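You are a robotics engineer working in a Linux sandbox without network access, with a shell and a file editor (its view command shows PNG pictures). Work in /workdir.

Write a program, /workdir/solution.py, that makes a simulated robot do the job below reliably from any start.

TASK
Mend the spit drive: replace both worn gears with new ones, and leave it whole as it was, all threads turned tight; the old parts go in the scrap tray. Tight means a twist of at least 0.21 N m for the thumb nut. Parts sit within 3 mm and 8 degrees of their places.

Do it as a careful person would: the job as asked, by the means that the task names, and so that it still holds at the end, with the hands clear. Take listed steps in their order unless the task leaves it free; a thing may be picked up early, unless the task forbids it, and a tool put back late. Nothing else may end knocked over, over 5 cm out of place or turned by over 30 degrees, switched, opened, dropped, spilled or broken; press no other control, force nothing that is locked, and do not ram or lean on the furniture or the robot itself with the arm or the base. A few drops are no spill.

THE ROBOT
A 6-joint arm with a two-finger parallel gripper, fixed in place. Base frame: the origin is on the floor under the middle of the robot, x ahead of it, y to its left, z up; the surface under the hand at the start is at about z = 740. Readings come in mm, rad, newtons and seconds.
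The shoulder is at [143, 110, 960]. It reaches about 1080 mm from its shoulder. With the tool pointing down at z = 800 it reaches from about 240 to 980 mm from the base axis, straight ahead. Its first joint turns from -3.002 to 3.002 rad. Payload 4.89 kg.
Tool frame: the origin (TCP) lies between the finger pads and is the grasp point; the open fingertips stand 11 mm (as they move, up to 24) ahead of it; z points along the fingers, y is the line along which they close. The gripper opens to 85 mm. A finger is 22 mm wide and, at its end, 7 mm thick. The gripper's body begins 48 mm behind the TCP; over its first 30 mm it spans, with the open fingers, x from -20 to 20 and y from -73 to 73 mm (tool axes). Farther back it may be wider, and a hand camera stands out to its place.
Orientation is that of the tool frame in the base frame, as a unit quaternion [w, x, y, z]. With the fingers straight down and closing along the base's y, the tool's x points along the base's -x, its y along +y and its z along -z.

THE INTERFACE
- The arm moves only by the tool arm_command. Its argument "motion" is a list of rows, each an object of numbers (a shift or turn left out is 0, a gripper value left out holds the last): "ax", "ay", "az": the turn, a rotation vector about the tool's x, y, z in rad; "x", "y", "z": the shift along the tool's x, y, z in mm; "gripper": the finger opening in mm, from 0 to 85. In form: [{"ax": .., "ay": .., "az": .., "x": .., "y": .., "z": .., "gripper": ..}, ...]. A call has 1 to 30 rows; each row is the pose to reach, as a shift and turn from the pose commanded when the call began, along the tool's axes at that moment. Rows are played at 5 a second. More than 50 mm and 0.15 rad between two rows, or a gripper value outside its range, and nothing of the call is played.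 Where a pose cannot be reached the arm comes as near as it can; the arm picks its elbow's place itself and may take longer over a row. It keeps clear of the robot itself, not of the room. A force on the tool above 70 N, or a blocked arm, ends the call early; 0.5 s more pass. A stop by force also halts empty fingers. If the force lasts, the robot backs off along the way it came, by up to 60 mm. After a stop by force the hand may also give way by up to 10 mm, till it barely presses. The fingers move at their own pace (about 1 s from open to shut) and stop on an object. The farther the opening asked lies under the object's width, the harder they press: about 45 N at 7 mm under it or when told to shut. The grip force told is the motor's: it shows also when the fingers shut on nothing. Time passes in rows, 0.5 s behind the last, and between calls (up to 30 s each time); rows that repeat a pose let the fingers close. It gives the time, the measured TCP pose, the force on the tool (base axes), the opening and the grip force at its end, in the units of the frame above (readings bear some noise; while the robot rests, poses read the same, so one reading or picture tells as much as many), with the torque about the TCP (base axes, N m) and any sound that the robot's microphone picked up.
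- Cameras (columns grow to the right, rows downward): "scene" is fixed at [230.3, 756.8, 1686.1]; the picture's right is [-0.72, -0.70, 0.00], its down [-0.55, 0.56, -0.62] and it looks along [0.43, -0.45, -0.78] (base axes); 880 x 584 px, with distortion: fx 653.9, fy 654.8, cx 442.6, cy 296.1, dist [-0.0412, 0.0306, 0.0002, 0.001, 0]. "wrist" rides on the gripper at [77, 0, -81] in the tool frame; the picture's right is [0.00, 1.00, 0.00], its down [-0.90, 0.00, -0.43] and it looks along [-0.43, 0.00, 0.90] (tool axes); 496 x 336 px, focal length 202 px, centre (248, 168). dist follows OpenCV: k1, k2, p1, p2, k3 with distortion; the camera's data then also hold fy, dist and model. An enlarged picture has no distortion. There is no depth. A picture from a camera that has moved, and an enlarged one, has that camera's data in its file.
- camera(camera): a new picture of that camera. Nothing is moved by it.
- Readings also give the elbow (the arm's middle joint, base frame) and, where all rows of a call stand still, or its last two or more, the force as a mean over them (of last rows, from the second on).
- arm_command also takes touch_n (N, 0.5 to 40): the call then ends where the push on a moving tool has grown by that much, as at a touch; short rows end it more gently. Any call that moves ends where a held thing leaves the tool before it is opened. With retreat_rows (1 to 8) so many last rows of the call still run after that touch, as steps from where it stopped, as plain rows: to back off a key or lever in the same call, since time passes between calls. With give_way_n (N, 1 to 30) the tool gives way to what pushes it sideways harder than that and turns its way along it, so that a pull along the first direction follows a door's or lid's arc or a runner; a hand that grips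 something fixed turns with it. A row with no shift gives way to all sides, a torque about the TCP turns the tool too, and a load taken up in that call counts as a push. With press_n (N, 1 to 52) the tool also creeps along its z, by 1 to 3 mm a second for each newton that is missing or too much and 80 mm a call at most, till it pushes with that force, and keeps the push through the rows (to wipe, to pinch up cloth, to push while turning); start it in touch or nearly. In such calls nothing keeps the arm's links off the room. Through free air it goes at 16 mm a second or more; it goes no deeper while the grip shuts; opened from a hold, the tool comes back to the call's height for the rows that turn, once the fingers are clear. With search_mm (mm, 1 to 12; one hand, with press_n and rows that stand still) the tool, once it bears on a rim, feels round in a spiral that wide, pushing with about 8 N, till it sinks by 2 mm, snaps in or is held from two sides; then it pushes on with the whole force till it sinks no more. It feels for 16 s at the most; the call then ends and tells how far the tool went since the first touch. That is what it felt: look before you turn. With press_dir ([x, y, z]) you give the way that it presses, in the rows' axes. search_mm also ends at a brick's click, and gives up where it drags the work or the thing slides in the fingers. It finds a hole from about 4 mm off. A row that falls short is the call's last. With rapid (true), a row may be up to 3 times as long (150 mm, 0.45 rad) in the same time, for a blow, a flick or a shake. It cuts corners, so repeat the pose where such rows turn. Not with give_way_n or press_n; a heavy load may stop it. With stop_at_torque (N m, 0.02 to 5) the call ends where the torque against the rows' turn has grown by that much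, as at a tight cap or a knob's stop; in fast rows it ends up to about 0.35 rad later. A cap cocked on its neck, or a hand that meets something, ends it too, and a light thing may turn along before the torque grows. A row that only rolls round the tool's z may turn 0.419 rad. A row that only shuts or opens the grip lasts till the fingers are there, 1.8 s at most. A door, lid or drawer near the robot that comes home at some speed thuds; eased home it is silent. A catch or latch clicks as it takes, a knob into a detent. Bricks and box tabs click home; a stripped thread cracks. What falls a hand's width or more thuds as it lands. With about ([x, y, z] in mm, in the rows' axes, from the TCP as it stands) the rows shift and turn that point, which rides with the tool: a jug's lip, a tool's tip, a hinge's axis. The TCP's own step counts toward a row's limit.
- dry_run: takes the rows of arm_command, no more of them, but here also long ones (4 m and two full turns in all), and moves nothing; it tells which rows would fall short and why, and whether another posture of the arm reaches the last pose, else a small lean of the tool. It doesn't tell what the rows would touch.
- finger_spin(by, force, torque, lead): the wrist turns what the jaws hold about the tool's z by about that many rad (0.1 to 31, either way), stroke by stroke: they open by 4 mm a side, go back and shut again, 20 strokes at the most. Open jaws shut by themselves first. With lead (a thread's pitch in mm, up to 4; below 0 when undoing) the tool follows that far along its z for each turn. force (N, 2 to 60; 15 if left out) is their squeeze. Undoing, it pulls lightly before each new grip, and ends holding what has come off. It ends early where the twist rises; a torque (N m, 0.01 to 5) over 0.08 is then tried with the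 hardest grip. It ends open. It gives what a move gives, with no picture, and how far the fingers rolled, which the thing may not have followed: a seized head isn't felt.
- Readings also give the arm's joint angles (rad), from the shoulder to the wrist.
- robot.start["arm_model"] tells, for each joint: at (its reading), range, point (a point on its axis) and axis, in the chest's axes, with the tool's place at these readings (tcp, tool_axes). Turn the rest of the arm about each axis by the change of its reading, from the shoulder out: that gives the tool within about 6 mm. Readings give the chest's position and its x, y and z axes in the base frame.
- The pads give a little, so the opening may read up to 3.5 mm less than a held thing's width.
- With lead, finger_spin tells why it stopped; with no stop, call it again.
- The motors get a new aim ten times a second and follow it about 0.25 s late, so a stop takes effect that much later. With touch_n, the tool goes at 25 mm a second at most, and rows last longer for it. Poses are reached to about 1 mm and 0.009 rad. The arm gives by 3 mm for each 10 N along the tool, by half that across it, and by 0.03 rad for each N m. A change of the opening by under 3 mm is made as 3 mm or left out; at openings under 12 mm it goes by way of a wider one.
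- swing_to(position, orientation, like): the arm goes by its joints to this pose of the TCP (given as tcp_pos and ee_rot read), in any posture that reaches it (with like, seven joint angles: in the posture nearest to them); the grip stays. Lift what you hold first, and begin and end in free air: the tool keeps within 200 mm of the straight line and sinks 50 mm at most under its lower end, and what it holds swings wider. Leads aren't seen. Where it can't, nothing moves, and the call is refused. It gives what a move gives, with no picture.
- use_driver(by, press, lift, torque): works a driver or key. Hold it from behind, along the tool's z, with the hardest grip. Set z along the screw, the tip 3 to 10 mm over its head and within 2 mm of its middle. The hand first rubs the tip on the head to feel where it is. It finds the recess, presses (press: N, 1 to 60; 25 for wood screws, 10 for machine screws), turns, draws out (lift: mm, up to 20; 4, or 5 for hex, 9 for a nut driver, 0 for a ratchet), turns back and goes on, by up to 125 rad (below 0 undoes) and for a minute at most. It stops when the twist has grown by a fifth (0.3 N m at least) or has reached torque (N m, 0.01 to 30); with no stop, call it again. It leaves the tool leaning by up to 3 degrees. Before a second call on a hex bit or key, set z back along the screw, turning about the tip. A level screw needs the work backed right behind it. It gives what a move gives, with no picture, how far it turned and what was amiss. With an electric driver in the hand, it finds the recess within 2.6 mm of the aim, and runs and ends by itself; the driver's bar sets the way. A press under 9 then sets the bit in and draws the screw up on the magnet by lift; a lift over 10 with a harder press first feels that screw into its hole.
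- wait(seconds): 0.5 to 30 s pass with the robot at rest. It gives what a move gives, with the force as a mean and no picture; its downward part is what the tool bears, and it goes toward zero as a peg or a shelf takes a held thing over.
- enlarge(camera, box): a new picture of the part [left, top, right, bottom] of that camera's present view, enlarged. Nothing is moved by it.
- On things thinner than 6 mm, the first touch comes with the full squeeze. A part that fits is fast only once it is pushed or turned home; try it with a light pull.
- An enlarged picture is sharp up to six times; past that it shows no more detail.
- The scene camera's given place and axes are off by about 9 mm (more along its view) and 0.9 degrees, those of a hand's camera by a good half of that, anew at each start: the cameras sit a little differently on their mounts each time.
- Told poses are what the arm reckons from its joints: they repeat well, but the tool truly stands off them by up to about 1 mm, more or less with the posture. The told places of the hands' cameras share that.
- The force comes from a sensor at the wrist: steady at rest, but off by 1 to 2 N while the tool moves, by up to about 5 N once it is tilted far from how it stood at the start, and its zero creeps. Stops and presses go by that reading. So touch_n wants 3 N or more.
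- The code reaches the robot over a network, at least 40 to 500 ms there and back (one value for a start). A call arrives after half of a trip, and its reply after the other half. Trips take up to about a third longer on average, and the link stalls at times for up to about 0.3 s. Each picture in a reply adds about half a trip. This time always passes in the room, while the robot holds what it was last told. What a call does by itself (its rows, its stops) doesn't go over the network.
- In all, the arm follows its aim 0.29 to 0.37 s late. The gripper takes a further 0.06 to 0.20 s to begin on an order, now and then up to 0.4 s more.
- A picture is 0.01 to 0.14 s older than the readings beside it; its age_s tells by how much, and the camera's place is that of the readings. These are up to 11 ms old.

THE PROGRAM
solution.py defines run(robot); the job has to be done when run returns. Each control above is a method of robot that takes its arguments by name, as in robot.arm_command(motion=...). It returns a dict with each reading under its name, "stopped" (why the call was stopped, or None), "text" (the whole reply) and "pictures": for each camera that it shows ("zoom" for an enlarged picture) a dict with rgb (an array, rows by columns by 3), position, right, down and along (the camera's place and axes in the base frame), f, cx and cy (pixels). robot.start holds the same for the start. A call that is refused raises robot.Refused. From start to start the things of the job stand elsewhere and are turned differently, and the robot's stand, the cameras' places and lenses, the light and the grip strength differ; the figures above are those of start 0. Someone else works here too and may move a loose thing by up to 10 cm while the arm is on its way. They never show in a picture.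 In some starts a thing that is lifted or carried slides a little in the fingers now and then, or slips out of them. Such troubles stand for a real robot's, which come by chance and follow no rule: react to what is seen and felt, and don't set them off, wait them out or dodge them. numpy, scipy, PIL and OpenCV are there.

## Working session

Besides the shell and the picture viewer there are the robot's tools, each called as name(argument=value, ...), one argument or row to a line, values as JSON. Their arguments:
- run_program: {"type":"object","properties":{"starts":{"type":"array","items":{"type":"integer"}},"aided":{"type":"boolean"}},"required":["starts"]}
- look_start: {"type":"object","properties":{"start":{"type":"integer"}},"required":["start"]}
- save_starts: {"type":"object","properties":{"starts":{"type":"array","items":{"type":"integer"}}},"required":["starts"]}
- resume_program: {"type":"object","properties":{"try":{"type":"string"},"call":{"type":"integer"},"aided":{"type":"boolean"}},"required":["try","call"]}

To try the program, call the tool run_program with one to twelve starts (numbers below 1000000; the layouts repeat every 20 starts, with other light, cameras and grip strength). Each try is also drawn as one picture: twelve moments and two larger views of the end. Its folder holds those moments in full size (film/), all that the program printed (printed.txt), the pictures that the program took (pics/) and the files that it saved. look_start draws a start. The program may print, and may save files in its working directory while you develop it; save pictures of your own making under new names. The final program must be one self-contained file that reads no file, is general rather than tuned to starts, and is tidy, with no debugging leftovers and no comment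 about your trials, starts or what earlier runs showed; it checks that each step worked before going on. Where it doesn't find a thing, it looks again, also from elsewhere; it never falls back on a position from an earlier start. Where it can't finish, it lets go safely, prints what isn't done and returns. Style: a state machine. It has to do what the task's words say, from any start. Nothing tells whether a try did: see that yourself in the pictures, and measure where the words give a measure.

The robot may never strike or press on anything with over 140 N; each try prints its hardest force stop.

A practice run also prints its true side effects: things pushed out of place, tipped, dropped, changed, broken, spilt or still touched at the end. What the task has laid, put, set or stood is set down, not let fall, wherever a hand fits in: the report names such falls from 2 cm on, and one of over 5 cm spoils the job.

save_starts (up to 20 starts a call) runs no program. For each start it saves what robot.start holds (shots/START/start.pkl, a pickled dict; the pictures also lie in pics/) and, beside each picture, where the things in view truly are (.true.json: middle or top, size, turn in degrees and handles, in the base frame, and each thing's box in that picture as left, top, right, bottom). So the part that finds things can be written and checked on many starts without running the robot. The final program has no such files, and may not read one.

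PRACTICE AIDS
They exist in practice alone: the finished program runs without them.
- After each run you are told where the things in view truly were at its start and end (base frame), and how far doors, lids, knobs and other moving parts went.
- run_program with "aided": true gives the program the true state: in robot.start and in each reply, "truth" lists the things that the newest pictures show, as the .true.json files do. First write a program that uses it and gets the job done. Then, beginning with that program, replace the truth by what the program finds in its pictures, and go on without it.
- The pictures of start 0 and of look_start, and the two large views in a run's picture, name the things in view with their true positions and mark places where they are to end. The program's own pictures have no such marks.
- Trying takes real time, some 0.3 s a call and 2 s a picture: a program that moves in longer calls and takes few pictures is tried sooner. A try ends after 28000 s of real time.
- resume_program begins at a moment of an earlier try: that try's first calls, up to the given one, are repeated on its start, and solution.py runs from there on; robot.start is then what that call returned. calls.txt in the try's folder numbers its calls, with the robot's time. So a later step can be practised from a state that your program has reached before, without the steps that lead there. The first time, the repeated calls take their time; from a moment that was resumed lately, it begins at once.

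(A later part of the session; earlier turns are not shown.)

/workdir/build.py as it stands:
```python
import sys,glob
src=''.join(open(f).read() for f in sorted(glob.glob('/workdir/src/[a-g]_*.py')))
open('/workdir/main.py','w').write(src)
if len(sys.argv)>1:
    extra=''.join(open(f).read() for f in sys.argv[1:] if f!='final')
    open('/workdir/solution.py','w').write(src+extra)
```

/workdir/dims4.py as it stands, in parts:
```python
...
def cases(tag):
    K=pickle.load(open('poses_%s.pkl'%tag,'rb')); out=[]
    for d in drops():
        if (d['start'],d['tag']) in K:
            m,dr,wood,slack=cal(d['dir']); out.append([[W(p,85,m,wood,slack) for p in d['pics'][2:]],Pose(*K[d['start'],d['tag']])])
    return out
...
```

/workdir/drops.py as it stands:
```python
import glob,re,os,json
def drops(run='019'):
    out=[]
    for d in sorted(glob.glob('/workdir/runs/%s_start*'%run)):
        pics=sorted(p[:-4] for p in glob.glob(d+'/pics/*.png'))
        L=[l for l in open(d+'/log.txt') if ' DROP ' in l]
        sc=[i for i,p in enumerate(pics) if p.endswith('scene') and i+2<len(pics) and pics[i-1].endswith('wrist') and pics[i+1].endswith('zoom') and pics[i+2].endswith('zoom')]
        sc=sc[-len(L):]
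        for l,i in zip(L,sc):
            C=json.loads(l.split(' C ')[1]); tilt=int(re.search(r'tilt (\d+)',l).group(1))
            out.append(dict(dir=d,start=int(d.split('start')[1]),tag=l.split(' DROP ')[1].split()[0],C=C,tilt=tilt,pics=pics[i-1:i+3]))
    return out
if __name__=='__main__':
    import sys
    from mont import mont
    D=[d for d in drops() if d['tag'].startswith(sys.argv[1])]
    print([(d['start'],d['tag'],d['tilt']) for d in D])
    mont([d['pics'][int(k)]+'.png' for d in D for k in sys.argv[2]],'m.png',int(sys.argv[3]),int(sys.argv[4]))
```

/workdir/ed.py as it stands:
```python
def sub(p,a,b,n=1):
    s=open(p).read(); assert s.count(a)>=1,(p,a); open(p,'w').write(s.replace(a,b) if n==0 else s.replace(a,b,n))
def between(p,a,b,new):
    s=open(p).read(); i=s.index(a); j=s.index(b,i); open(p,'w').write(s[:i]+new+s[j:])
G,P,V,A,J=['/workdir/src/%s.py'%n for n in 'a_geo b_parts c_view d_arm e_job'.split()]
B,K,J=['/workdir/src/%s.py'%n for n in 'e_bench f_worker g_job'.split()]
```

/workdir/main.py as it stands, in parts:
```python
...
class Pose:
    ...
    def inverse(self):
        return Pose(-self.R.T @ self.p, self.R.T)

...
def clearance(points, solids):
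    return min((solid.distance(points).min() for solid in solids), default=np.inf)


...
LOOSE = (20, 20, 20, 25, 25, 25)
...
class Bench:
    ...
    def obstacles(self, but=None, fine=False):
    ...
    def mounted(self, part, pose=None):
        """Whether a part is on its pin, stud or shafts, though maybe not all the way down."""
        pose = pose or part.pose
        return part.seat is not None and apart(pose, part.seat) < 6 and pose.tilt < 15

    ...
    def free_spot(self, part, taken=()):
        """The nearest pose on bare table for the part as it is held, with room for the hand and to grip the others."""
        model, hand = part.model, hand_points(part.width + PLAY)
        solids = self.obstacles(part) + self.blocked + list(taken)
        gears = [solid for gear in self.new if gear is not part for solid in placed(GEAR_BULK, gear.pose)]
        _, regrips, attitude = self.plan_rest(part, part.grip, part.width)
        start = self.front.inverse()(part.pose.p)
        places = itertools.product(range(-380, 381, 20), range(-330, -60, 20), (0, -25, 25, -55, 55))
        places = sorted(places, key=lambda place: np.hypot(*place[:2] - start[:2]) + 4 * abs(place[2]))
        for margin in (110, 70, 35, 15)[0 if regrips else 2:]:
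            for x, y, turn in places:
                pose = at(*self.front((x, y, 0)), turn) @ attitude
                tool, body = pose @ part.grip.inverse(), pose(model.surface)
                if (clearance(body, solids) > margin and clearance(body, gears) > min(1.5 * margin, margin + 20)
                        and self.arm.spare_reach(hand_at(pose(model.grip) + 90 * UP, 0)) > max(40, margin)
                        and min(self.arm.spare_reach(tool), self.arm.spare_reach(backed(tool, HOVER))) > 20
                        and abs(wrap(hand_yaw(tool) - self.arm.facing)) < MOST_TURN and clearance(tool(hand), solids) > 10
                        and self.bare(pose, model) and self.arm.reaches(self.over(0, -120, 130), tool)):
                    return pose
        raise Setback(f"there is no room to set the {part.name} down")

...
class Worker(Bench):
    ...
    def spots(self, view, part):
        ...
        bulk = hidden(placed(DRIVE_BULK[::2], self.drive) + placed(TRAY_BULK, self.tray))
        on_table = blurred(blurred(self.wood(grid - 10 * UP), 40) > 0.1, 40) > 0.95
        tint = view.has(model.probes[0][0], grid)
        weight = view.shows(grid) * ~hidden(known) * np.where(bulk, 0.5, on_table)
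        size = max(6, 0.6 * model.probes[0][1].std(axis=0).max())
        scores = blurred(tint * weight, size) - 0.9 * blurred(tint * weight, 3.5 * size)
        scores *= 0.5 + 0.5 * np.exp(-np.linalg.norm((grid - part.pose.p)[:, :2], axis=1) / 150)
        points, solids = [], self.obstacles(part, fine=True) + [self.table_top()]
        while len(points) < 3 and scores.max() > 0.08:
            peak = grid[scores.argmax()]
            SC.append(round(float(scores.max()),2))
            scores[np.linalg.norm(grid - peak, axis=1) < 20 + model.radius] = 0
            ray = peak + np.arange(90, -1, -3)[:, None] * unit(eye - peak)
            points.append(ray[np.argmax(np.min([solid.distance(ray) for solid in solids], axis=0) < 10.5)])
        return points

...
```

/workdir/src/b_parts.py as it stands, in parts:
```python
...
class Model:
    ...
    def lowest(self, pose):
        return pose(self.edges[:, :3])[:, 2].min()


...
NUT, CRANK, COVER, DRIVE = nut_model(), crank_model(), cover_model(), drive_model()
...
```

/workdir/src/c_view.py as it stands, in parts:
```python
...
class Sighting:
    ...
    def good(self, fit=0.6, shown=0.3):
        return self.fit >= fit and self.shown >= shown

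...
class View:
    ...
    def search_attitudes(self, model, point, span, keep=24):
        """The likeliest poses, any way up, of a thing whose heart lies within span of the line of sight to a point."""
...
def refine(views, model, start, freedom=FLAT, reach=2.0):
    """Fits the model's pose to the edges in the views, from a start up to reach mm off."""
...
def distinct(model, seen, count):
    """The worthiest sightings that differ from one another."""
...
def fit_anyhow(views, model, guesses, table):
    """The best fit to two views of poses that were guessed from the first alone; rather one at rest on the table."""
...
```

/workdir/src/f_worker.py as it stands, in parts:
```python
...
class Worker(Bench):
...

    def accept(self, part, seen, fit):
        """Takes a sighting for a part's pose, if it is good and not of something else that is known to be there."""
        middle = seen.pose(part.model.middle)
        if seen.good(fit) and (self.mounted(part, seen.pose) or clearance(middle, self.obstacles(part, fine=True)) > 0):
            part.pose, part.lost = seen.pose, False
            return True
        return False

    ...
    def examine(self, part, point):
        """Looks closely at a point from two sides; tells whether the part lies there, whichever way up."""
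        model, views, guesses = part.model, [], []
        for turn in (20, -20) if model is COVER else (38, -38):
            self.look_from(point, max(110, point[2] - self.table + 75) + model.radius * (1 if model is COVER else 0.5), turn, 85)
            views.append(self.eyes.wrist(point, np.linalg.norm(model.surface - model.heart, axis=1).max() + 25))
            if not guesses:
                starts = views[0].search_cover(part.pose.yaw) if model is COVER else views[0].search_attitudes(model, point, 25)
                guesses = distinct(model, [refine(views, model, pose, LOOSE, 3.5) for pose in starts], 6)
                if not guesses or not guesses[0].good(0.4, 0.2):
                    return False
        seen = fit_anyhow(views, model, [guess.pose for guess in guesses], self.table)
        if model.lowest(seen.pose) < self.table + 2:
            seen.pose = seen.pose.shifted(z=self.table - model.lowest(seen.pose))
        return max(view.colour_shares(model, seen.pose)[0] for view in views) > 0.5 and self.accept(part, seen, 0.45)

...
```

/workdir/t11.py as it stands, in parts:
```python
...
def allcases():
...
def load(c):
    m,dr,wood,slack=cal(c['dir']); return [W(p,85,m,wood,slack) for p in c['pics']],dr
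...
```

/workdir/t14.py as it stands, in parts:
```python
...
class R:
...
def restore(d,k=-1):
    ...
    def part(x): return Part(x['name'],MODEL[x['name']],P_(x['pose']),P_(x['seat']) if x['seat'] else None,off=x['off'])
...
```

```bash
cd /workdir && python3 - <<'EOF'
from ed import *
sub(K,"            SC.append(round(float(scores.max()),2))\n","")
sub(K,"scores.max() > 0.08","scores.max() > 0.15")
EOF
python3 build.py && cat > t13.py <<'EOF'
from t11 import *
ims=[]
for c in allcases():
    if sys.argv[1]=='crank' and not(c['model'] is CRANK and '#' in c['tag']) or sys.argv[1]=='rest' and (c['model'] is CRANK or c['tilt']<5): continue
    vs,dr=load(c); model=c['model']; t=time.time()
    g=distinct(model,[refine(vs[:1],model,p,LOOSE,3.5) for p in vs[0].search_attitudes(model,c['pt'],25)],6)
    b=fit_anyhow(vs,model,[x.pose for x in g],dr.p[2]); L=dr.inverse()@b.pose
    print(c['tag'],'true t',c['tilt'],'y',c['yaw'],'| g %.2f t %.0f y %.1f fit %.2f shown %.2f low %.1f'%(g[0].fit,L.tilt,L.yaw,b.fit,b.shown,model.lowest(b.pose)-dr.p[2]),'%.1fs'%(time.time()-t),flush=True)
EOF
(python3 t13.py crank > a.txt &  python3 t13.py rest > b.txt; wait); cat a.txt b.txt
```

```text
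15#289 true t 90 y 13.1 | g 0.68 t 90 y 9.3 fit 0.58 shown 0.63 low -1.2 12.9s
15#366 true t 90 y 13.1 | g 0.73 t 90 y 10.7 fit 0.57 shown 0.63 low -1.0 12.1s
15#389 true t 16 y 17.1 | g 0.72 t 16 y 18.0 fit 0.60 shown 0.64 low -0.3 13.7s
16#45 true t 90 y 108.1 | g 0.51 t 90 y 108.0 fit 0.66 shown 0.64 low 0.1 14.1s
16#69 true t 16 y 15.1 | g 0.68 t 16 y 15.2 fit 0.67 shown 0.64 low -0.2 13.6s
16#145 true t 16 y 15.1 | g 0.65 t 16 y 15.2 fit 0.62 shown 0.64 low -0.4 13.4s
16#185 true t 16 y 13.1 | g 0.67 t 16 y 13.5 fit 0.64 shown 0.65 low -0.2 13.9s
18#49 true t 16 y 30.0 | g 0.71 t 16 y 30.0 fit 0.63 shown 0.64 low 0.5 13.0s
18#78 true t 16 y 30.0 | g 0.71 t 16 y 30.2 fit 0.64 shown 0.64 low -0.1 12.7s
19#55 true t 50 y -10.0 | g 0.44 t 132 y 93.5 fit 0.39 shown 0.65 low 1.0 13.0s
19#110 true t 50 y -10.0 | g 0.43 t 128 y 92.7 fit 0.43 shown 0.65 low 3.6 14.3s
19#179 true t 90 y 2.0 | g 0.59 t 90 y 3.0 fit 0.65 shown 0.64 low -0.2 12.3s
19#211 true t 16 y 12.0 | g 0.67 t 16 y 12.4 fit 0.66 shown 0.64 low -0.1 13.9s
19#297 true t 90 y 88.0 | g 0.75 t 90 y 87.4 fit 0.67 shown 0.66 low -0.3 10.3s
19#322 true t 16 y 15.0 | g 0.67 t 16 y 14.9 fit 0.65 shown 0.64 low -0.2 13.0s
19#238 true t 131 y 89.0 | g 0.80 t 131 y -46.6 fit 0.79 shown 0.45 low -0.1 6.7s
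19#256 true t 90 y 0.0 | g 0.76 t 90 y -0.6 fit 0.73 shown 0.46 low 0.4 6.1s
10gear0 true t 131 y None | g 0.81 t 130 y -130.9 fit 0.83 shown 0.56 low 0.3 5.9s
10gear1 true t 131 y None | g 0.92 t 131 y 3.3 fit 0.87 shown 0.52 low -0.2 6.4s
10nut1 true t 90 y None | g 0.75 t 91 y -126.8 fit 0.80 shown 0.47 low -0.7 4.9s
11nut1 true t 180 y None | g 0.87 t 180 y -76.0 fit 0.88 shown 0.73 low 0.1 4.6s
18gear0 true t 28 y None | g 0.86 t 28 y -108.5 fit 0.86 shown 0.62 low 37.1 6.0s
18nut0 true t 180 y None | g 0.91 t 180 y -120.0 fit 0.90 shown 0.73 low 0.5 5.0s
19gear1 true t 131 y None | g 0.84 t 131 y -82.9 fit 0.79 shown 0.50 low -0.3 6.4s
9nut0 true t 180 y None | g 0.89 t 180 y -80.0 fit 0.87 shown 0.73 low 0.1 4.9s
9nut1 true t 90 y None | g 0.87 t 180 y -71.3 fit 0.86 shown 0.73 low -0.3 4.8s
```

```bash
cd /workdir && python3 - <<'EOF'
from ed import *
sub(K,'''    def accept(self, part, seen, fit):
        """Takes a sighting for a part's pose, if it is good and not of something else that is known to be there."""
        middle = seen.pose(part.model.middle)
        if seen.good(fit) and (self.mounted(part, seen.pose) or clearance(middle, self.obstacles(part, fine=True)) > 0):
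''','''    def possible(self, part, pose):
        """Whether a part may lie at a pose, for all that is known to be elsewhere."""
        return self.mounted(part, pose) or clearance(pose(part.model.middle), self.obstacles(part, fine=True)) > 0

    def accept(self, part, seen, fit):
        if seen.good(fit) and self.possible(part, seen.pose):
''')
sub(K,'''                guesses = distinct(model, [refine(views, model, pose, LOOSE, 3.5) for pose in starts], 6)
''','''                fits = [refine(views, model, pose, LOOSE, 3.5) for pose in starts]
                guesses = distinct(model, [seen for seen in fits if self.possible(part, seen.pose)], 6)
''')
sub(B,"np.hypot(*place[:2] - start[:2]) + 4 * abs(place[2]))","np.hypot(*place[:2] - start[:2]) + 4 * abs(place[2]) + 2 * max(0, -240 - place[1]))")
sub(B,"range(-330, -60, 20)","range(-310, -60, 20)")
EOF
python3 build.py hook.py && python3 -c "import solution" && grep -n "def possible" -A12 src/f_worker.py
```

```text
68:    def possible(self, part, pose):
69-        """Whether a part may lie at a pose, for all that is known to be elsewhere."""
70-        return self.mounted(part, pose) or clearance(pose(part.model.middle), self.obstacles(part, fine=True)) > 0
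71-
72-    def accept(self, part, seen, fit):
73-        if seen.good(fit) and self.possible(part, seen.pose):
74-            part.pose, part.lost = seen.pose, False
75-            return True
76-        return False
77-
78-    def inspect(self, part, span=12):
79-        """Takes a close picture of a part from where the hand is; tells whether it shows there."""
80-        model = part.model
```

run_program(
  starts=[16,17,18,19,0,3,8,13],
  aided=true,
)

```text
start 16: the program ran to its end; ended at 773 s after 330 calls; force stops 0; side effects: none; picture: runs/021_start16/film.png
truly, at the start (base frame, mm): spit gear middle [635.0, 355.0, 770.0], turned -90.0 degrees; spit gear middle [635.0, 271.0, 770.0], turned -90.0 degrees; spit gear middle [635.0, 187.0, 770.0], turned -90.0 degrees; idler gear middle [483.0, 352.0, 752.0], turned 5.0 degrees; idler gear middle [642.0, 561.0, 752.0], turned 82.0 degrees; crank gear middle [634.0, 145.0, 773.0], turned -75.0 degrees; drive cover middle [635.0, 250.0, 787.0], turned -90.0 degrees; thumb nut middle [635.0, 404.0, 785.0], turned -90.0 degrees; thumb nut middle [635.0, 96.0, 785.0], turned -90.0 degrees; hand crank middle [611.0, 139.0, 814.0], turned -75.0 degrees; scrap tray top [600.0, -55.0, 744.0], turned -90.0 degrees; scrap tray middle [600.0, -55.0, 755.0], turned -90.0 degrees
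truly, at the end (base frame, mm): spit gear middle [635.0, 355.0, 770.0], turned -90.0 degrees; spit gear middle [635.0, 271.0, 770.0], turned -90.0 degrees; spit gear middle [635.0, 187.0, 770.0], turned -89.0 degrees; crank gear middle [635.0, 145.0, 773.0], turned -76.0 degrees; drive cover middle [635.0, 250.0, 787.0], turned -90.0 degrees; thumb nut middle [635.0, 404.0, 785.0], turned -154.0 degrees; thumb nut middle [635.0, 96.0, 785.0], turned -156.0 degrees; hand crank middle [612.0, 139.0, 814.0], turned -75.0 degrees; worn gear middle [601.0, -28.0, 756.0], turned -68.0 degrees; worn gear middle [600.0, -82.0, 756.0], turned -68.0 degrees; scrap tray top [600.0, -55.0, 744.0], turned -90.0 degrees; leaflet middle [829.0, 293.0, 873.0], turned -91.0 degrees; scrap tray middle [600.0, -55.0, 755.0], turned -90.0 degrees
75 Setback while trying to pull the crank: the held part slipped out
476 Setback while trying to put the cover back: the cover has shifted in the fingers
773 The spit drive is mended.

start 17: the program ran to its end; ended at 410 s after 175 calls; force stops 0; side effects: none; picture: runs/021_start17/film.png
truly, at the start (base frame, mm): spit gear middle [685.0, 355.0, 770.0], turned -90.0 degrees; spit gear middle [685.0, 271.0, 770.0], turned -90.0 degrees; spit gear middle [685.0, 187.0, 770.0], turned -90.0 degrees; idler gear middle [519.0, 562.0, 752.0], turned -39.0 degrees; idler gear middle [801.0, 321.0, 752.0], turned 36.0 degrees; crank gear middle [684.0, 145.0, 773.0], turned -75.0 degrees; drive cover middle [685.0, 250.0, 787.0], turned -90.0 degrees; thumb nut middle [685.0, 404.0, 785.0], turned -90.0 degrees; thumb nut middle [685.0, 96.0, 785.0], turned -90.0 degrees; hand crank middle [661.0, 139.0, 814.0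], turned -75.0 degrees; scrap tray top [650.0, -55.0, 744.0], turned -90.0 degrees
truly, at the end (base frame, mm): spit gear middle [685.0, 355.0, 770.0], turned -90.0 degrees; spit gear middle [685.0, 271.0, 770.0], turned -90.0 degrees; spit gear middle [685.0, 187.0, 770.0], turned -90.0 degrees; idler gear middle [685.0, 313.0, 760.0], turned -45.0 degrees; idler gear middle [685.0, 229.0, 760.0], turned 45.0 degrees; crank gear middle [685.0, 145.0, 773.0], turned -78.0 degrees; drive cover middle [554.0, 251.0, 753.0], turned -90.0 degrees; thumb nut middle [617.0, 470.0, 748.0], turned -113.0 degrees; thumb nut middle [534.0, -50.0, 748.0], turned -112.0 degrees; hand crank middle [507.0, 23.0, 762.0], turned -75.0 degrees; worn gear middle [651.0, -27.0, 756.0], turned -68.0 degrees; worn gear middle [650.0, -81.0, 756.0], turned -68.0 degrees; scrap tray top [650.0, -55.0, 744.0], turned -90.0 degrees; scrap tray middle [650.0, -55.0, 755.0], turned -90.0 degrees; leaflet middle [962.0, 213.0, 873.0], turned -90.0 degrees
410 ow
    r = olda(*a); log("      anyhow fit %.2f shown %.2f" % (r.fit, r.shown), fmt(r.pose)); return r
  File "solution.py", line 711, in fit_anyhow
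    loose += [refine(views, model, pose, LOOSE, 2) for pose in (start, anneal(views, model, start, (2, 2, 4, 8, 8, 4)))]
                                                                       ~~~~~~^^^^^^^^^^^^^^^^^^^^^^^^^^^^^^^^^^^^^^^^^
  File "solution.py", line 695, in anneal
    scores += alignment(sample(view.edge_directions(max(0.8, blur * view.grain(centre))), pixels), along)
                        ~~~~~~^^^^^^^^^^^^^^^^^^^^^^^^^^^^^^^^^^^^^^^^^^^^^^^^^^^^^^^^^^^^^^^^^^^
  File "solution.py", line 426, in sample
    values = cv2.remap(image, grid.reshape(-1, 1024, 2), None, cv2.INTER_LINEAR)
cv2.error: OpenCV(4.12.0) /io/opencv/modules/imgproc/src/imgwarp.cpp:1703: error: (-215:Assertion failed) !_map1.empty() in function 'remap'

start 18: the program ran to its end; ended at 759 s after 301 calls; force stops 0; side effects: none; picture: runs/021_start18/film.png
truly, at the start (base frame, mm): spit gear middle [635.0, 355.0, 770.0], turned -90.0 degrees; spit gear middle [635.0, 271.0, 770.0], turned -90.0 degrees; spit gear middle [635.0, 187.0, 770.0], turned -90.0 degrees; idler gear middle [696.0, 439.0, 752.0], turned 81.0 degrees; idler gear middle [368.0, 361.0, 752.0], turned -86.0 degrees; crank gear middle [634.0, 145.0, 773.0], turned -75.0 degrees; drive cover middle [635.0, 250.0, 787.0], turned -90.0 degrees; thumb nut middle [635.0, 404.0, 785.0], turned -90.0 degrees; thumb nut middle [635.0, 96.0, 785.0], turned -90.0 degrees; hand crank middle [611.0, 139.0, 814.0], turned -75.0 degrees; scrap tray top [600.0, -55.0, 744.0], turned -90.0 degrees; scrap tray middle [600.0, -55.0, 755.0], turned -90.0 degrees; leaflet middle [863.0, 232.0, 873.0], turned -90.0 degrees
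truly, at the end (base frame, mm): spit gear middle [635.0, 355.0, 770.0], turned -90.0 degrees; spit gear middle [635.0, 271.0, 770.0], turned -90.0 degrees; spit gear middle [635.0, 187.0, 770.0], turned -90.0 degrees; crank gear middle [634.0, 145.0, 773.0], turned -78.0 degrees; drive cover middle [635.0, 250.0, 787.0], turned -90.0 degrees; thumb nut middle [635.0, 404.0, 785.0], turned -111.0 degrees; thumb nut middle [635.0, 96.0, 785.0], turned -152.0 degrees; hand crank middle [611.0, 139.0, 814.0], turned -75.0 degrees; worn gear middle [601.0, -28.0, 756.0], turned -68.0 degrees; worn gear middle [601.0, -82.0, 756.0], turned -68.0 degrees; scrap tray top [600.0, -55.0, 744.0], turned -90.0 degrees; scrap tray middle [600.0, -55.0, 755.0], turned -90.0 degrees
729 Setback while trying to push the crank home: the crank does not sit in its place
759 The spit drive is mended.

start 19: the program ran to its end; ended at 424 s after 175 calls; force stops 0; side effects: none; picture: runs/021_start19/film.png
truly, at the start (base frame, mm): spit gear middle [735.0, 405.0, 770.0], turned -90.0 degrees; spit gear middle [735.0, 321.0, 770.0], turned -90.0 degrees; spit gear middle [735.0, 237.0, 770.0], turned -90.0 degrees; idler gear middle [750.0, 553.0, 752.0], turned -10.0 degrees; idler gear middle [602.0, 339.0, 752.0], turned -156.0 degrees; crank gear middle [734.0, 195.0, 773.0], turned -75.0 degrees; drive cover middle [735.0, 300.0, 787.0], turned -90.0 degrees; thumb nut middle [735.0, 454.0, 785.0], turned -90.0 degrees; thumb nut middle [735.0, 146.0, 785.0], turned -90.0 degrees; hand crank middle [711.0, 189.0, 814.0], turned -75.0 degrees; scrap tray top [700.0, -5.0, 744.0], turned -90.0 degrees
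truly, at the end (base frame, mm): spit gear middle [735.0, 405.0, 770.0], turned -90.0 degrees; spit gear middle [735.0, 321.0, 770.0], turned -90.0 degrees; spit gear middle [735.0, 237.0, 770.0], turned -89.0 degrees; idler gear middle [735.0, 363.0, 760.0], turned -15.0 degrees; idler gear middle [735.0, 279.0, 760.0], turned -166.0 degrees; crank gear middle [735.0, 195.0, 773.0], turned -76.0 degrees; drive cover middle [486.0, 300.0, 753.0], turned -90.0 degrees; thumb nut middle [645.0, 460.0, 748.0], turned -111.0 degrees; thumb nut middle [645.0, 120.0, 748.0], turned -112.0 degrees; hand crank middle [617.0, 192.0, 762.0], turned -75.0 degrees; worn gear middle [702.0, 22.0, 756.0], turned -68.0 degrees; worn gear middle [700.0, -32.0, 756.0], turned -68.0 degrees; scrap tray top [700.0, -5.0, 744.0], turned -90.0 degrees
424 ow
    r = olda(*a); log("      anyhow fit %.2f shown %.2f" % (r.fit, r.shown), fmt(r.pose)); return r
  File "solution.py", line 711, in fit_anyhow
    loose += [refine(views, model, pose, LOOSE, 2) for pose in (start, anneal(views, model, start, (2, 2, 4, 8, 8, 4)))]
                                                                       ~~~~~~^^^^^^^^^^^^^^^^^^^^^^^^^^^^^^^^^^^^^^^^^
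  File "solution.py", line 695, in anneal
    scores += alignment(sample(view.edge_directions(max(0.8, blur * view.grain(centre))), pixels), along)
                        ~~~~~~^^^^^^^^^^^^^^^^^^^^^^^^^^^^^^^^^^^^^^^^^^^^^^^^^^^^^^^^^^^^^^^^^^^
  File "solution.py", line 426, in sample
    values = cv2.remap(image, grid.reshape(-1, 1024, 2), None, cv2.INTER_LINEAR)
cv2.error: OpenCV(4.12.0) /io/opencv/modules/imgproc/src/imgwarp.cpp:1703: error: (-215:Assertion failed) !_map1.empty() in function 'remap'

start 0: the program ran to its end; ended at 723 s after 294 calls; force stops 0; side effects: none; picture: runs/021_start0/film.png
truly, at the start (base frame, mm): spit gear middle [735.0, 405.0, 770.0], turned -90.0 degrees; spit gear middle [735.0, 321.0, 770.0], turned -90.0 degrees; spit gear middle [735.0, 237.0, 770.0], turned -90.0 degrees; idler gear middle [731.0, 739.0, 752.0], turned 133.0 degrees; idler gear middle [639.0, 560.0, 752.0], turned 139.0 degrees; crank gear middle [734.0, 195.0, 773.0], turned -75.0 degrees; drive cover middle [735.0, 300.0, 787.0], turned -90.0 degrees; thumb nut middle [735.0, 454.0, 785.0], turned -90.0 degrees; thumb nut middle [735.0, 146.0, 785.0], turned -90.0 degrees; hand crank middle [711.0, 189.0, 814.0], turned -75.0 degrees; scrap tray top [700.0, -5.0, 744.0], turned -90.0 degrees; scrap tray middle [700.0, -5.0, 755.0], turned -90.0 degrees
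truly, at the end (base frame, mm): spit gear middle [735.0, 405.0, 770.0], turned -90.0 degrees; spit gear middle [735.0, 321.0, 770.0], turned -90.0 degrees; spit gear middle [735.0, 237.0, 770.0], turned -89.0 degrees; crank gear middle [735.0, 195.0, 773.0], turned -79.0 degrees; drive cover middle [736.0, 300.0, 787.0], turned -90.0 degrees; thumb nut middle [735.0, 454.0, 785.0], turned -153.0 degrees; thumb nut middle [735.0, 146.0, 785.0], turned -147.0 degrees; hand crank middle [712.0, 188.0, 814.0], turned -75.0 degrees; worn gear middle [701.0, 23.0, 756.0], turned -68.0 degrees; worn gear middle [700.0, -32.0, 756.0], turned -67.0 degrees; scrap tray top [700.0, -5.0, 744.0], turned -90.0 degrees; leaflet middle [908.0, 183.0, 873.0], turned -92.0 degrees; scrap tray middle [700.0, -5.0, 755.0], turned -90.0 degrees
723 The spit drive is mended.

start 3: the program ran to its end; ended at 470 s after 186 calls; force stops 0; side effects: none; picture: runs/021_start3/film.png
truly, at the start (base frame, mm): spit gear middle [635.0, 605.0, 770.0], turned -90.0 degrees; spit gear middle [635.0, 521.0, 770.0], turned -90.0 degrees; spit gear middle [635.0, 437.0, 770.0], turned -90.0 degrees; idler gear middle [656.0, 742.0, 752.0], turned -132.0 degrees; idler gear middle [464.0, 554.0, 752.0], turned -135.0 degrees; crank gear middle [634.0, 395.0, 773.0], turned -75.0 degrees; drive cover middle [635.0, 500.0, 787.0], turned -90.0 degrees; thumb nut middle [635.0, 654.0, 785.0], turned -90.0 degrees; thumb nut middle [635.0, 346.0, 785.0], turned -90.0 degrees; hand crank middle [611.0, 389.0, 814.0], turned -75.0 degrees; scrap tray top [584.0, 269.0, 744.0], turned -20.0 degrees; scrap tray middle [584.0, 269.0, 755.0], turned -20.0 degrees
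truly, at the end (base frame, mm): spit gear middle [635.0, 605.0, 770.0], turned -90.0 degrees; spit gear middle [635.0, 521.0, 770.0], turned -90.0 degrees; spit gear middle [635.0, 437.0, 770.0], turned -89.0 degrees; idler gear middle [635.0, 563.0, 760.0], turned -135.0 degrees; idler gear middle [635.0, 479.0, 760.0], turned -136.0 degrees; crank gear middle [635.0, 395.0, 773.0], turned -77.0 degrees; drive cover middle [406.0, 300.0, 753.0], turned -90.0 degrees; thumb nut middle [545.0, 660.0, 748.0], turned -111.0 degrees; thumb nut middle [526.0, 481.0, 748.0], turned -112.0 degrees; hand crank middle [517.0, 413.0, 762.0], turned -75.0 degrees; worn gear middle [560.0, 279.0, 756.0], turned -68.0 degrees; worn gear middle [610.0, 260.0, 756.0], turned -69.0 degrees; scrap tray top [584.0, 269.0, 744.0], turned -20.0 degrees; scrap tray middle [584.0, 269.0, 755.0], turned -20.0 degrees
469 ow
    r = olda(*a); log("      anyhow fit %.2f shown %.2f" % (r.fit, r.shown), fmt(r.pose)); return r
  File "solution.py", line 711, in fit_anyhow
    loose += [refine(views, model, pose, LOOSE, 2) for pose in (start, anneal(views, model, start, (2, 2, 4, 8, 8, 4)))]
                                                                       ~~~~~~^^^^^^^^^^^^^^^^^^^^^^^^^^^^^^^^^^^^^^^^^
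  File "solution.py", line 695, in anneal
    scores += alignment(sample(view.edge_directions(max(0.8, blur * view.grain(centre))), pixels), along)
                        ~~~~~~^^^^^^^^^^^^^^^^^^^^^^^^^^^^^^^^^^^^^^^^^^^^^^^^^^^^^^^^^^^^^^^^^^^
  File "solution.py", line 426, in sample
    values = cv2.remap(image, grid.reshape(-1, 1024, 2), None, cv2.INTER_LINEAR)
cv2.error: OpenCV(4.12.0) /io/opencv/modules/imgproc/src/imgwarp.cpp:1703: error: (-215:Assertion failed) !_map1.empty() in function 'remap'

start 8: the program ran to its end; ended at 809 s after 293 calls; force stops 0; side effects: none; picture: runs/021_start8/film.png
truly, at the start (base frame, mm): spit gear middle [685.0, 305.0, 770.0], turned -90.0 degrees; spit gear middle [685.0, 221.0, 770.0], turned -90.0 degrees; spit gear middle [685.0, 137.0, 770.0], turned -90.0 degrees; idler gear middle [678.0, 472.0, 752.0], turned -128.0 degrees; idler gear middle [529.0, 456.0, 752.0], turned -25.0 degrees; crank gear middle [684.0, 95.0, 773.0], turned -75.0 degrees; drive cover middle [685.0, 200.0, 787.0], turned -90.0 degrees; thumb nut middle [685.0, 354.0, 785.0], turned -90.0 degrees; thumb nut middle [685.0, 46.0, 785.0], turned -90.0 degrees; hand crank middle [661.0, 89.0, 814.0], turned -75.0 degrees; scrap tray top [650.0, -105.0, 744.0], turned -90.0 degrees; scrap tray middle [650.0, -105.0, 755.0], turned -90.0 degrees
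truly, at the end (base frame, mm): spit gear middle [685.0, 305.0, 770.0], turned -90.0 degrees; spit gear middle [685.0, 221.0, 770.0], turned -90.0 degrees; spit gear middle [685.0, 137.0, 770.0], turned -89.0 degrees; crank gear middle [685.0, 95.0, 773.0], turned -78.0 degrees; drive cover middle [686.0, 200.0, 787.0], turned -90.0 degrees; thumb nut middle [685.0, 354.0, 785.0], turned -156.0 degrees; thumb nut middle [685.0, 46.0, 785.0], turned -128.0 degrees; hand crank middle [663.0, 88.0, 814.0], turned -72.0 degrees; worn gear middle [651.0, -78.0, 756.0], turned -68.0 degrees; worn gear middle [651.0, -132.0, 756.0], turned -68.0 degrees; scrap tray top [650.0, -105.0, 744.0], turned -90.0 degrees; scrap tray middle [650.0, -105.0, 755.0], turned -90.0 degrees
809 The spit drive is mended.

start 13: the program ran to its end; ended at 986 s after 366 calls; force stops 0; side effects: none; picture: runs/021_start13/film.png
truly, at the start (base frame, mm): spit gear middle [635.0, 505.0, 770.0], turned -90.0 degrees; spit gear middle [635.0, 421.0, 770.0], turned -90.0 degrees; spit gear middle [635.0, 337.0, 770.0], turned -90.0 degrees; idler gear middle [619.0, 811.0, 752.0], turned -146.0 degrees; idler gear middle [574.0, 676.0, 752.0], turned -142.0 degrees; crank gear middle [634.0, 295.0, 773.0], turned -75.0 degrees; drive cover middle [635.0, 400.0, 787.0], turned -90.0 degrees; thumb nut middle [635.0, 554.0, 785.0], turned -90.0 degrees; thumb nut middle [635.0, 246.0, 785.0], turned -90.0 degrees; hand crank middle [611.0, 289.0, 814.0], turned -75.0 degrees; scrap tray top [600.0, 95.0, 744.0], turned -90.0 degrees; scrap tray middle [600.0, 95.0, 755.0], turned -90.0 degrees
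truly, at the end (base frame, mm): spit gear middle [635.0, 505.0, 770.0], turned -90.0 degrees; spit gear middle [635.0, 421.0, 770.0], turned -90.0 degrees; spit gear middle [635.0, 337.0, 770.0], turned -90.0 degrees; crank gear middle [635.0, 295.0, 773.0], turned -78.0 degrees; drive cover middle [635.0, 401.0, 787.0], turned -90.0 degrees; thumb nut middle [635.0, 554.0, 785.0], turned -140.0 degrees; thumb nut middle [635.0, 246.0, 785.0], turned -137.0 degrees; hand crank middle [612.0, 290.0, 814.0], turned -76.0 degrees; worn gear middle [600.0, 122.0, 756.0], turned -67.0 degrees; worn gear middle [602.0, 66.0, 756.0], turned -67.0 degrees; scrap tray top [600.0, 95.0, 744.0], turned -90.0 degrees; scrap tray middle [600.0, 95.0, 755.0], turned -90.0 degrees
773 Setback while trying to push the crank home: the crank has shifted in the fingers
803 Setback while trying to push the crank home: the crank has shifted in the fingers
858 Setback while trying to push the crank home: the crank does not sit in its place
986 The spit drive is mended.
```

```bash
cd /workdir; for s in 17 19 3; do echo == $s; grep -v "   \. " runs/021_start$s/log.txt | tail -9 | cut -c1-210 | grep -v "^ \+File\|^  *r = \|~~~\|loose\|scores\|values" ; grep -n "FIT_COVER" -A12 runs/021_start$s/log.txt | cut -c1-170 | head -14; done
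```

```text
== 17
cv2.error: OpenCV(4.12.0) /io/opencv/modules/imgproc/src/imgwarp.cpp:1703: error: (-215:Assertion failed) !_map1.empty() in function 'remap'


216: 399.3 #167 FIT_COVER
217- 402.4 #168    . arm_co 9  [  20.9 -129.9   71.9] y90.0 t0.0 F [-0.6, -0.1, -0.1] Mz 0.01 w 23.7 
218- 402.4 #169       fits [(0.34, 0.95), (0.23, 0.92)]
219- 402.4 #169 INSPECT cover -> False [   0. -130.   -3.] y-0.0 t0.0 | true [  -0.6 -130.9    0.9] y0.0 t0.0 tilt 0 cpu 0.1
220- 402.4 #169 HUNT cover
221- 404.9 #170    . arm_co 7  [  -0.2 -130.2  292.1] y89.9 t0.3 F [-0.5, -0.3, -0.4] Mz -0.01 w 85.3 
222- 404.9 #171 SPOTS cover -> [array([  -0.7, -131.2,   10. ])] cpu 0.4
223- 407.1 #172    . arm_co 4  [  -0.9 -130.9  284.2] y110.0 t0.2 F [-0.7, -0.2, -0.2] Mz 0.04 w 85.3 
224- 407.1 #173       guesses [(0.95, 0), (0.42, 7), (0.0, 76), (0.0, 98)]
225- 409.6 #174    . arm_co 7  [  -0.9 -130.9  284.2] y70.1 t0.3 F [-0.6, -0.2, -0.1] Mz 0.04 w 85.3 
226- 409.6 #175 PRINT ow
227-    r = olda(*a); log("      anyhow fit %.2f shown %.2f" % (r.fit, r.shown), fmt(r.pose)); return r
228-  File "solution.py", line 711, in fit_anyhow
== 19
cv2.error: OpenCV(4.12.0) /io/opencv/modules/imgproc/src/imgwarp.cpp:1703: error: (-215:Assertion failed) !_map1.empty() in function 'remap'


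216: 412.2 #167 FIT_COVER
217- 416.1 #168    . arm_co 12  [  20.7 -250.    72.1] y90.1 t0.3 F [1.3, 0.0, 0.5] Mz 0.0 w 23.7 
218- 416.1 #169       fits [(0.44, 0.97), (0.2, 0.91)]
219- 416.1 #169 INSPECT cover -> False [   0. -250.   -3.] y0.0 t0.0 | true [  -0.5 -249.7    0.8] y0.0 t0.0 tilt 0 cpu 0.1
220- 416.1 #169 HUNT cover
221- 418.7 #170    . arm_co 7  [   0.3 -250.2  292.6] y90.1 t0.0 F [0.6, 0.1, -1.1] Mz -0.01 w 85.3 
222- 418.7 #171 SPOTS cover -> [array([   0.3, -250.7,   10. ])] cpu 0.4
223- 421.1 #172    . arm_co 4  [  -0.2 -251.   284.5] y110.0 t0.0 F [0.8, 0.4, 0.2] Mz 0.01 w 85.3 
224- 421.1 #173       guesses [(0.94, 0), (0.0, 75), (0.0, 99), (0.38, 10)]
225- 423.7 #174    . arm_co 7  [   0.2 -250.1  284.4] y69.9 t0.0 F [-0.1, 0.0, -1.0] Mz 0.01 w 85.3 
226- 423.7 #175 PRINT ow
227-    r = olda(*a); log("      anyhow fit %.2f shown %.2f" % (r.fit, r.shown), fmt(r.pose)); return r
228-  File "solution.py", line 711, in fit_anyhow
== 3
cv2.error: OpenCV(4.12.0) /io/opencv/modules/imgproc/src/imgwarp.cpp:1703: error: (-215:Assertion failed) !_map1.empty() in function 'remap'


230: 455.4 #178 FIT_COVER
231- 460.3 #179    . arm_co 15  [ 221.3 -230.    71.8] y90.2 t0.3 F [-0.2, -0.7, -0.1] Mz 0.01 w 24.3 
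232- 460.3 #180       fits [(0.4, 0.93), (0.14, 0.93)]
233- 460.3 #180 INSPECT cover -> False [ 200. -230.   -3.] y0.0 t0.0 | true [ 199.8 -228.     1.7] y0.1 t0.0 tilt 0 cpu 0.1
234- 460.3 #180 HUNT cover
235- 463.2 #181    . arm_co 7  [ 199.9 -230.1  292.9] y90.1 t0.3 F [0.3, -0.6, -0.2] Mz -0.02 w 85.1 
236- 463.2 #182 SPOTS cover -> [array([ 202.2, -228.9,   10. ])] cpu 0.4
237- 465.9 #183    . arm_co 4  [ 201.9 -229.2  284.7] y109.8 t0.1 F [0.5, -0.6, -0.6] Mz 0.0 w 85.1 
238- 465.9 #184       guesses [(0.99, 0), (0.0, 76), (0.0, 98), (0.25, 12)]
239- 468.9 #185    . arm_co 7  [ 201.8 -229.2  284.8] y69.9 t0.1 F [0.3, -0.3, -0.2] Mz 0.0 w 85.1 
240- 468.9 #186 PRINT ow
241-    r = olda(*a); log("      anyhow fit %.2f shown %.2f" % (r.fit, r.shown), fmt(r.pose)); return r
242-  File "solution.py", line 711, in fit_anyhow
```

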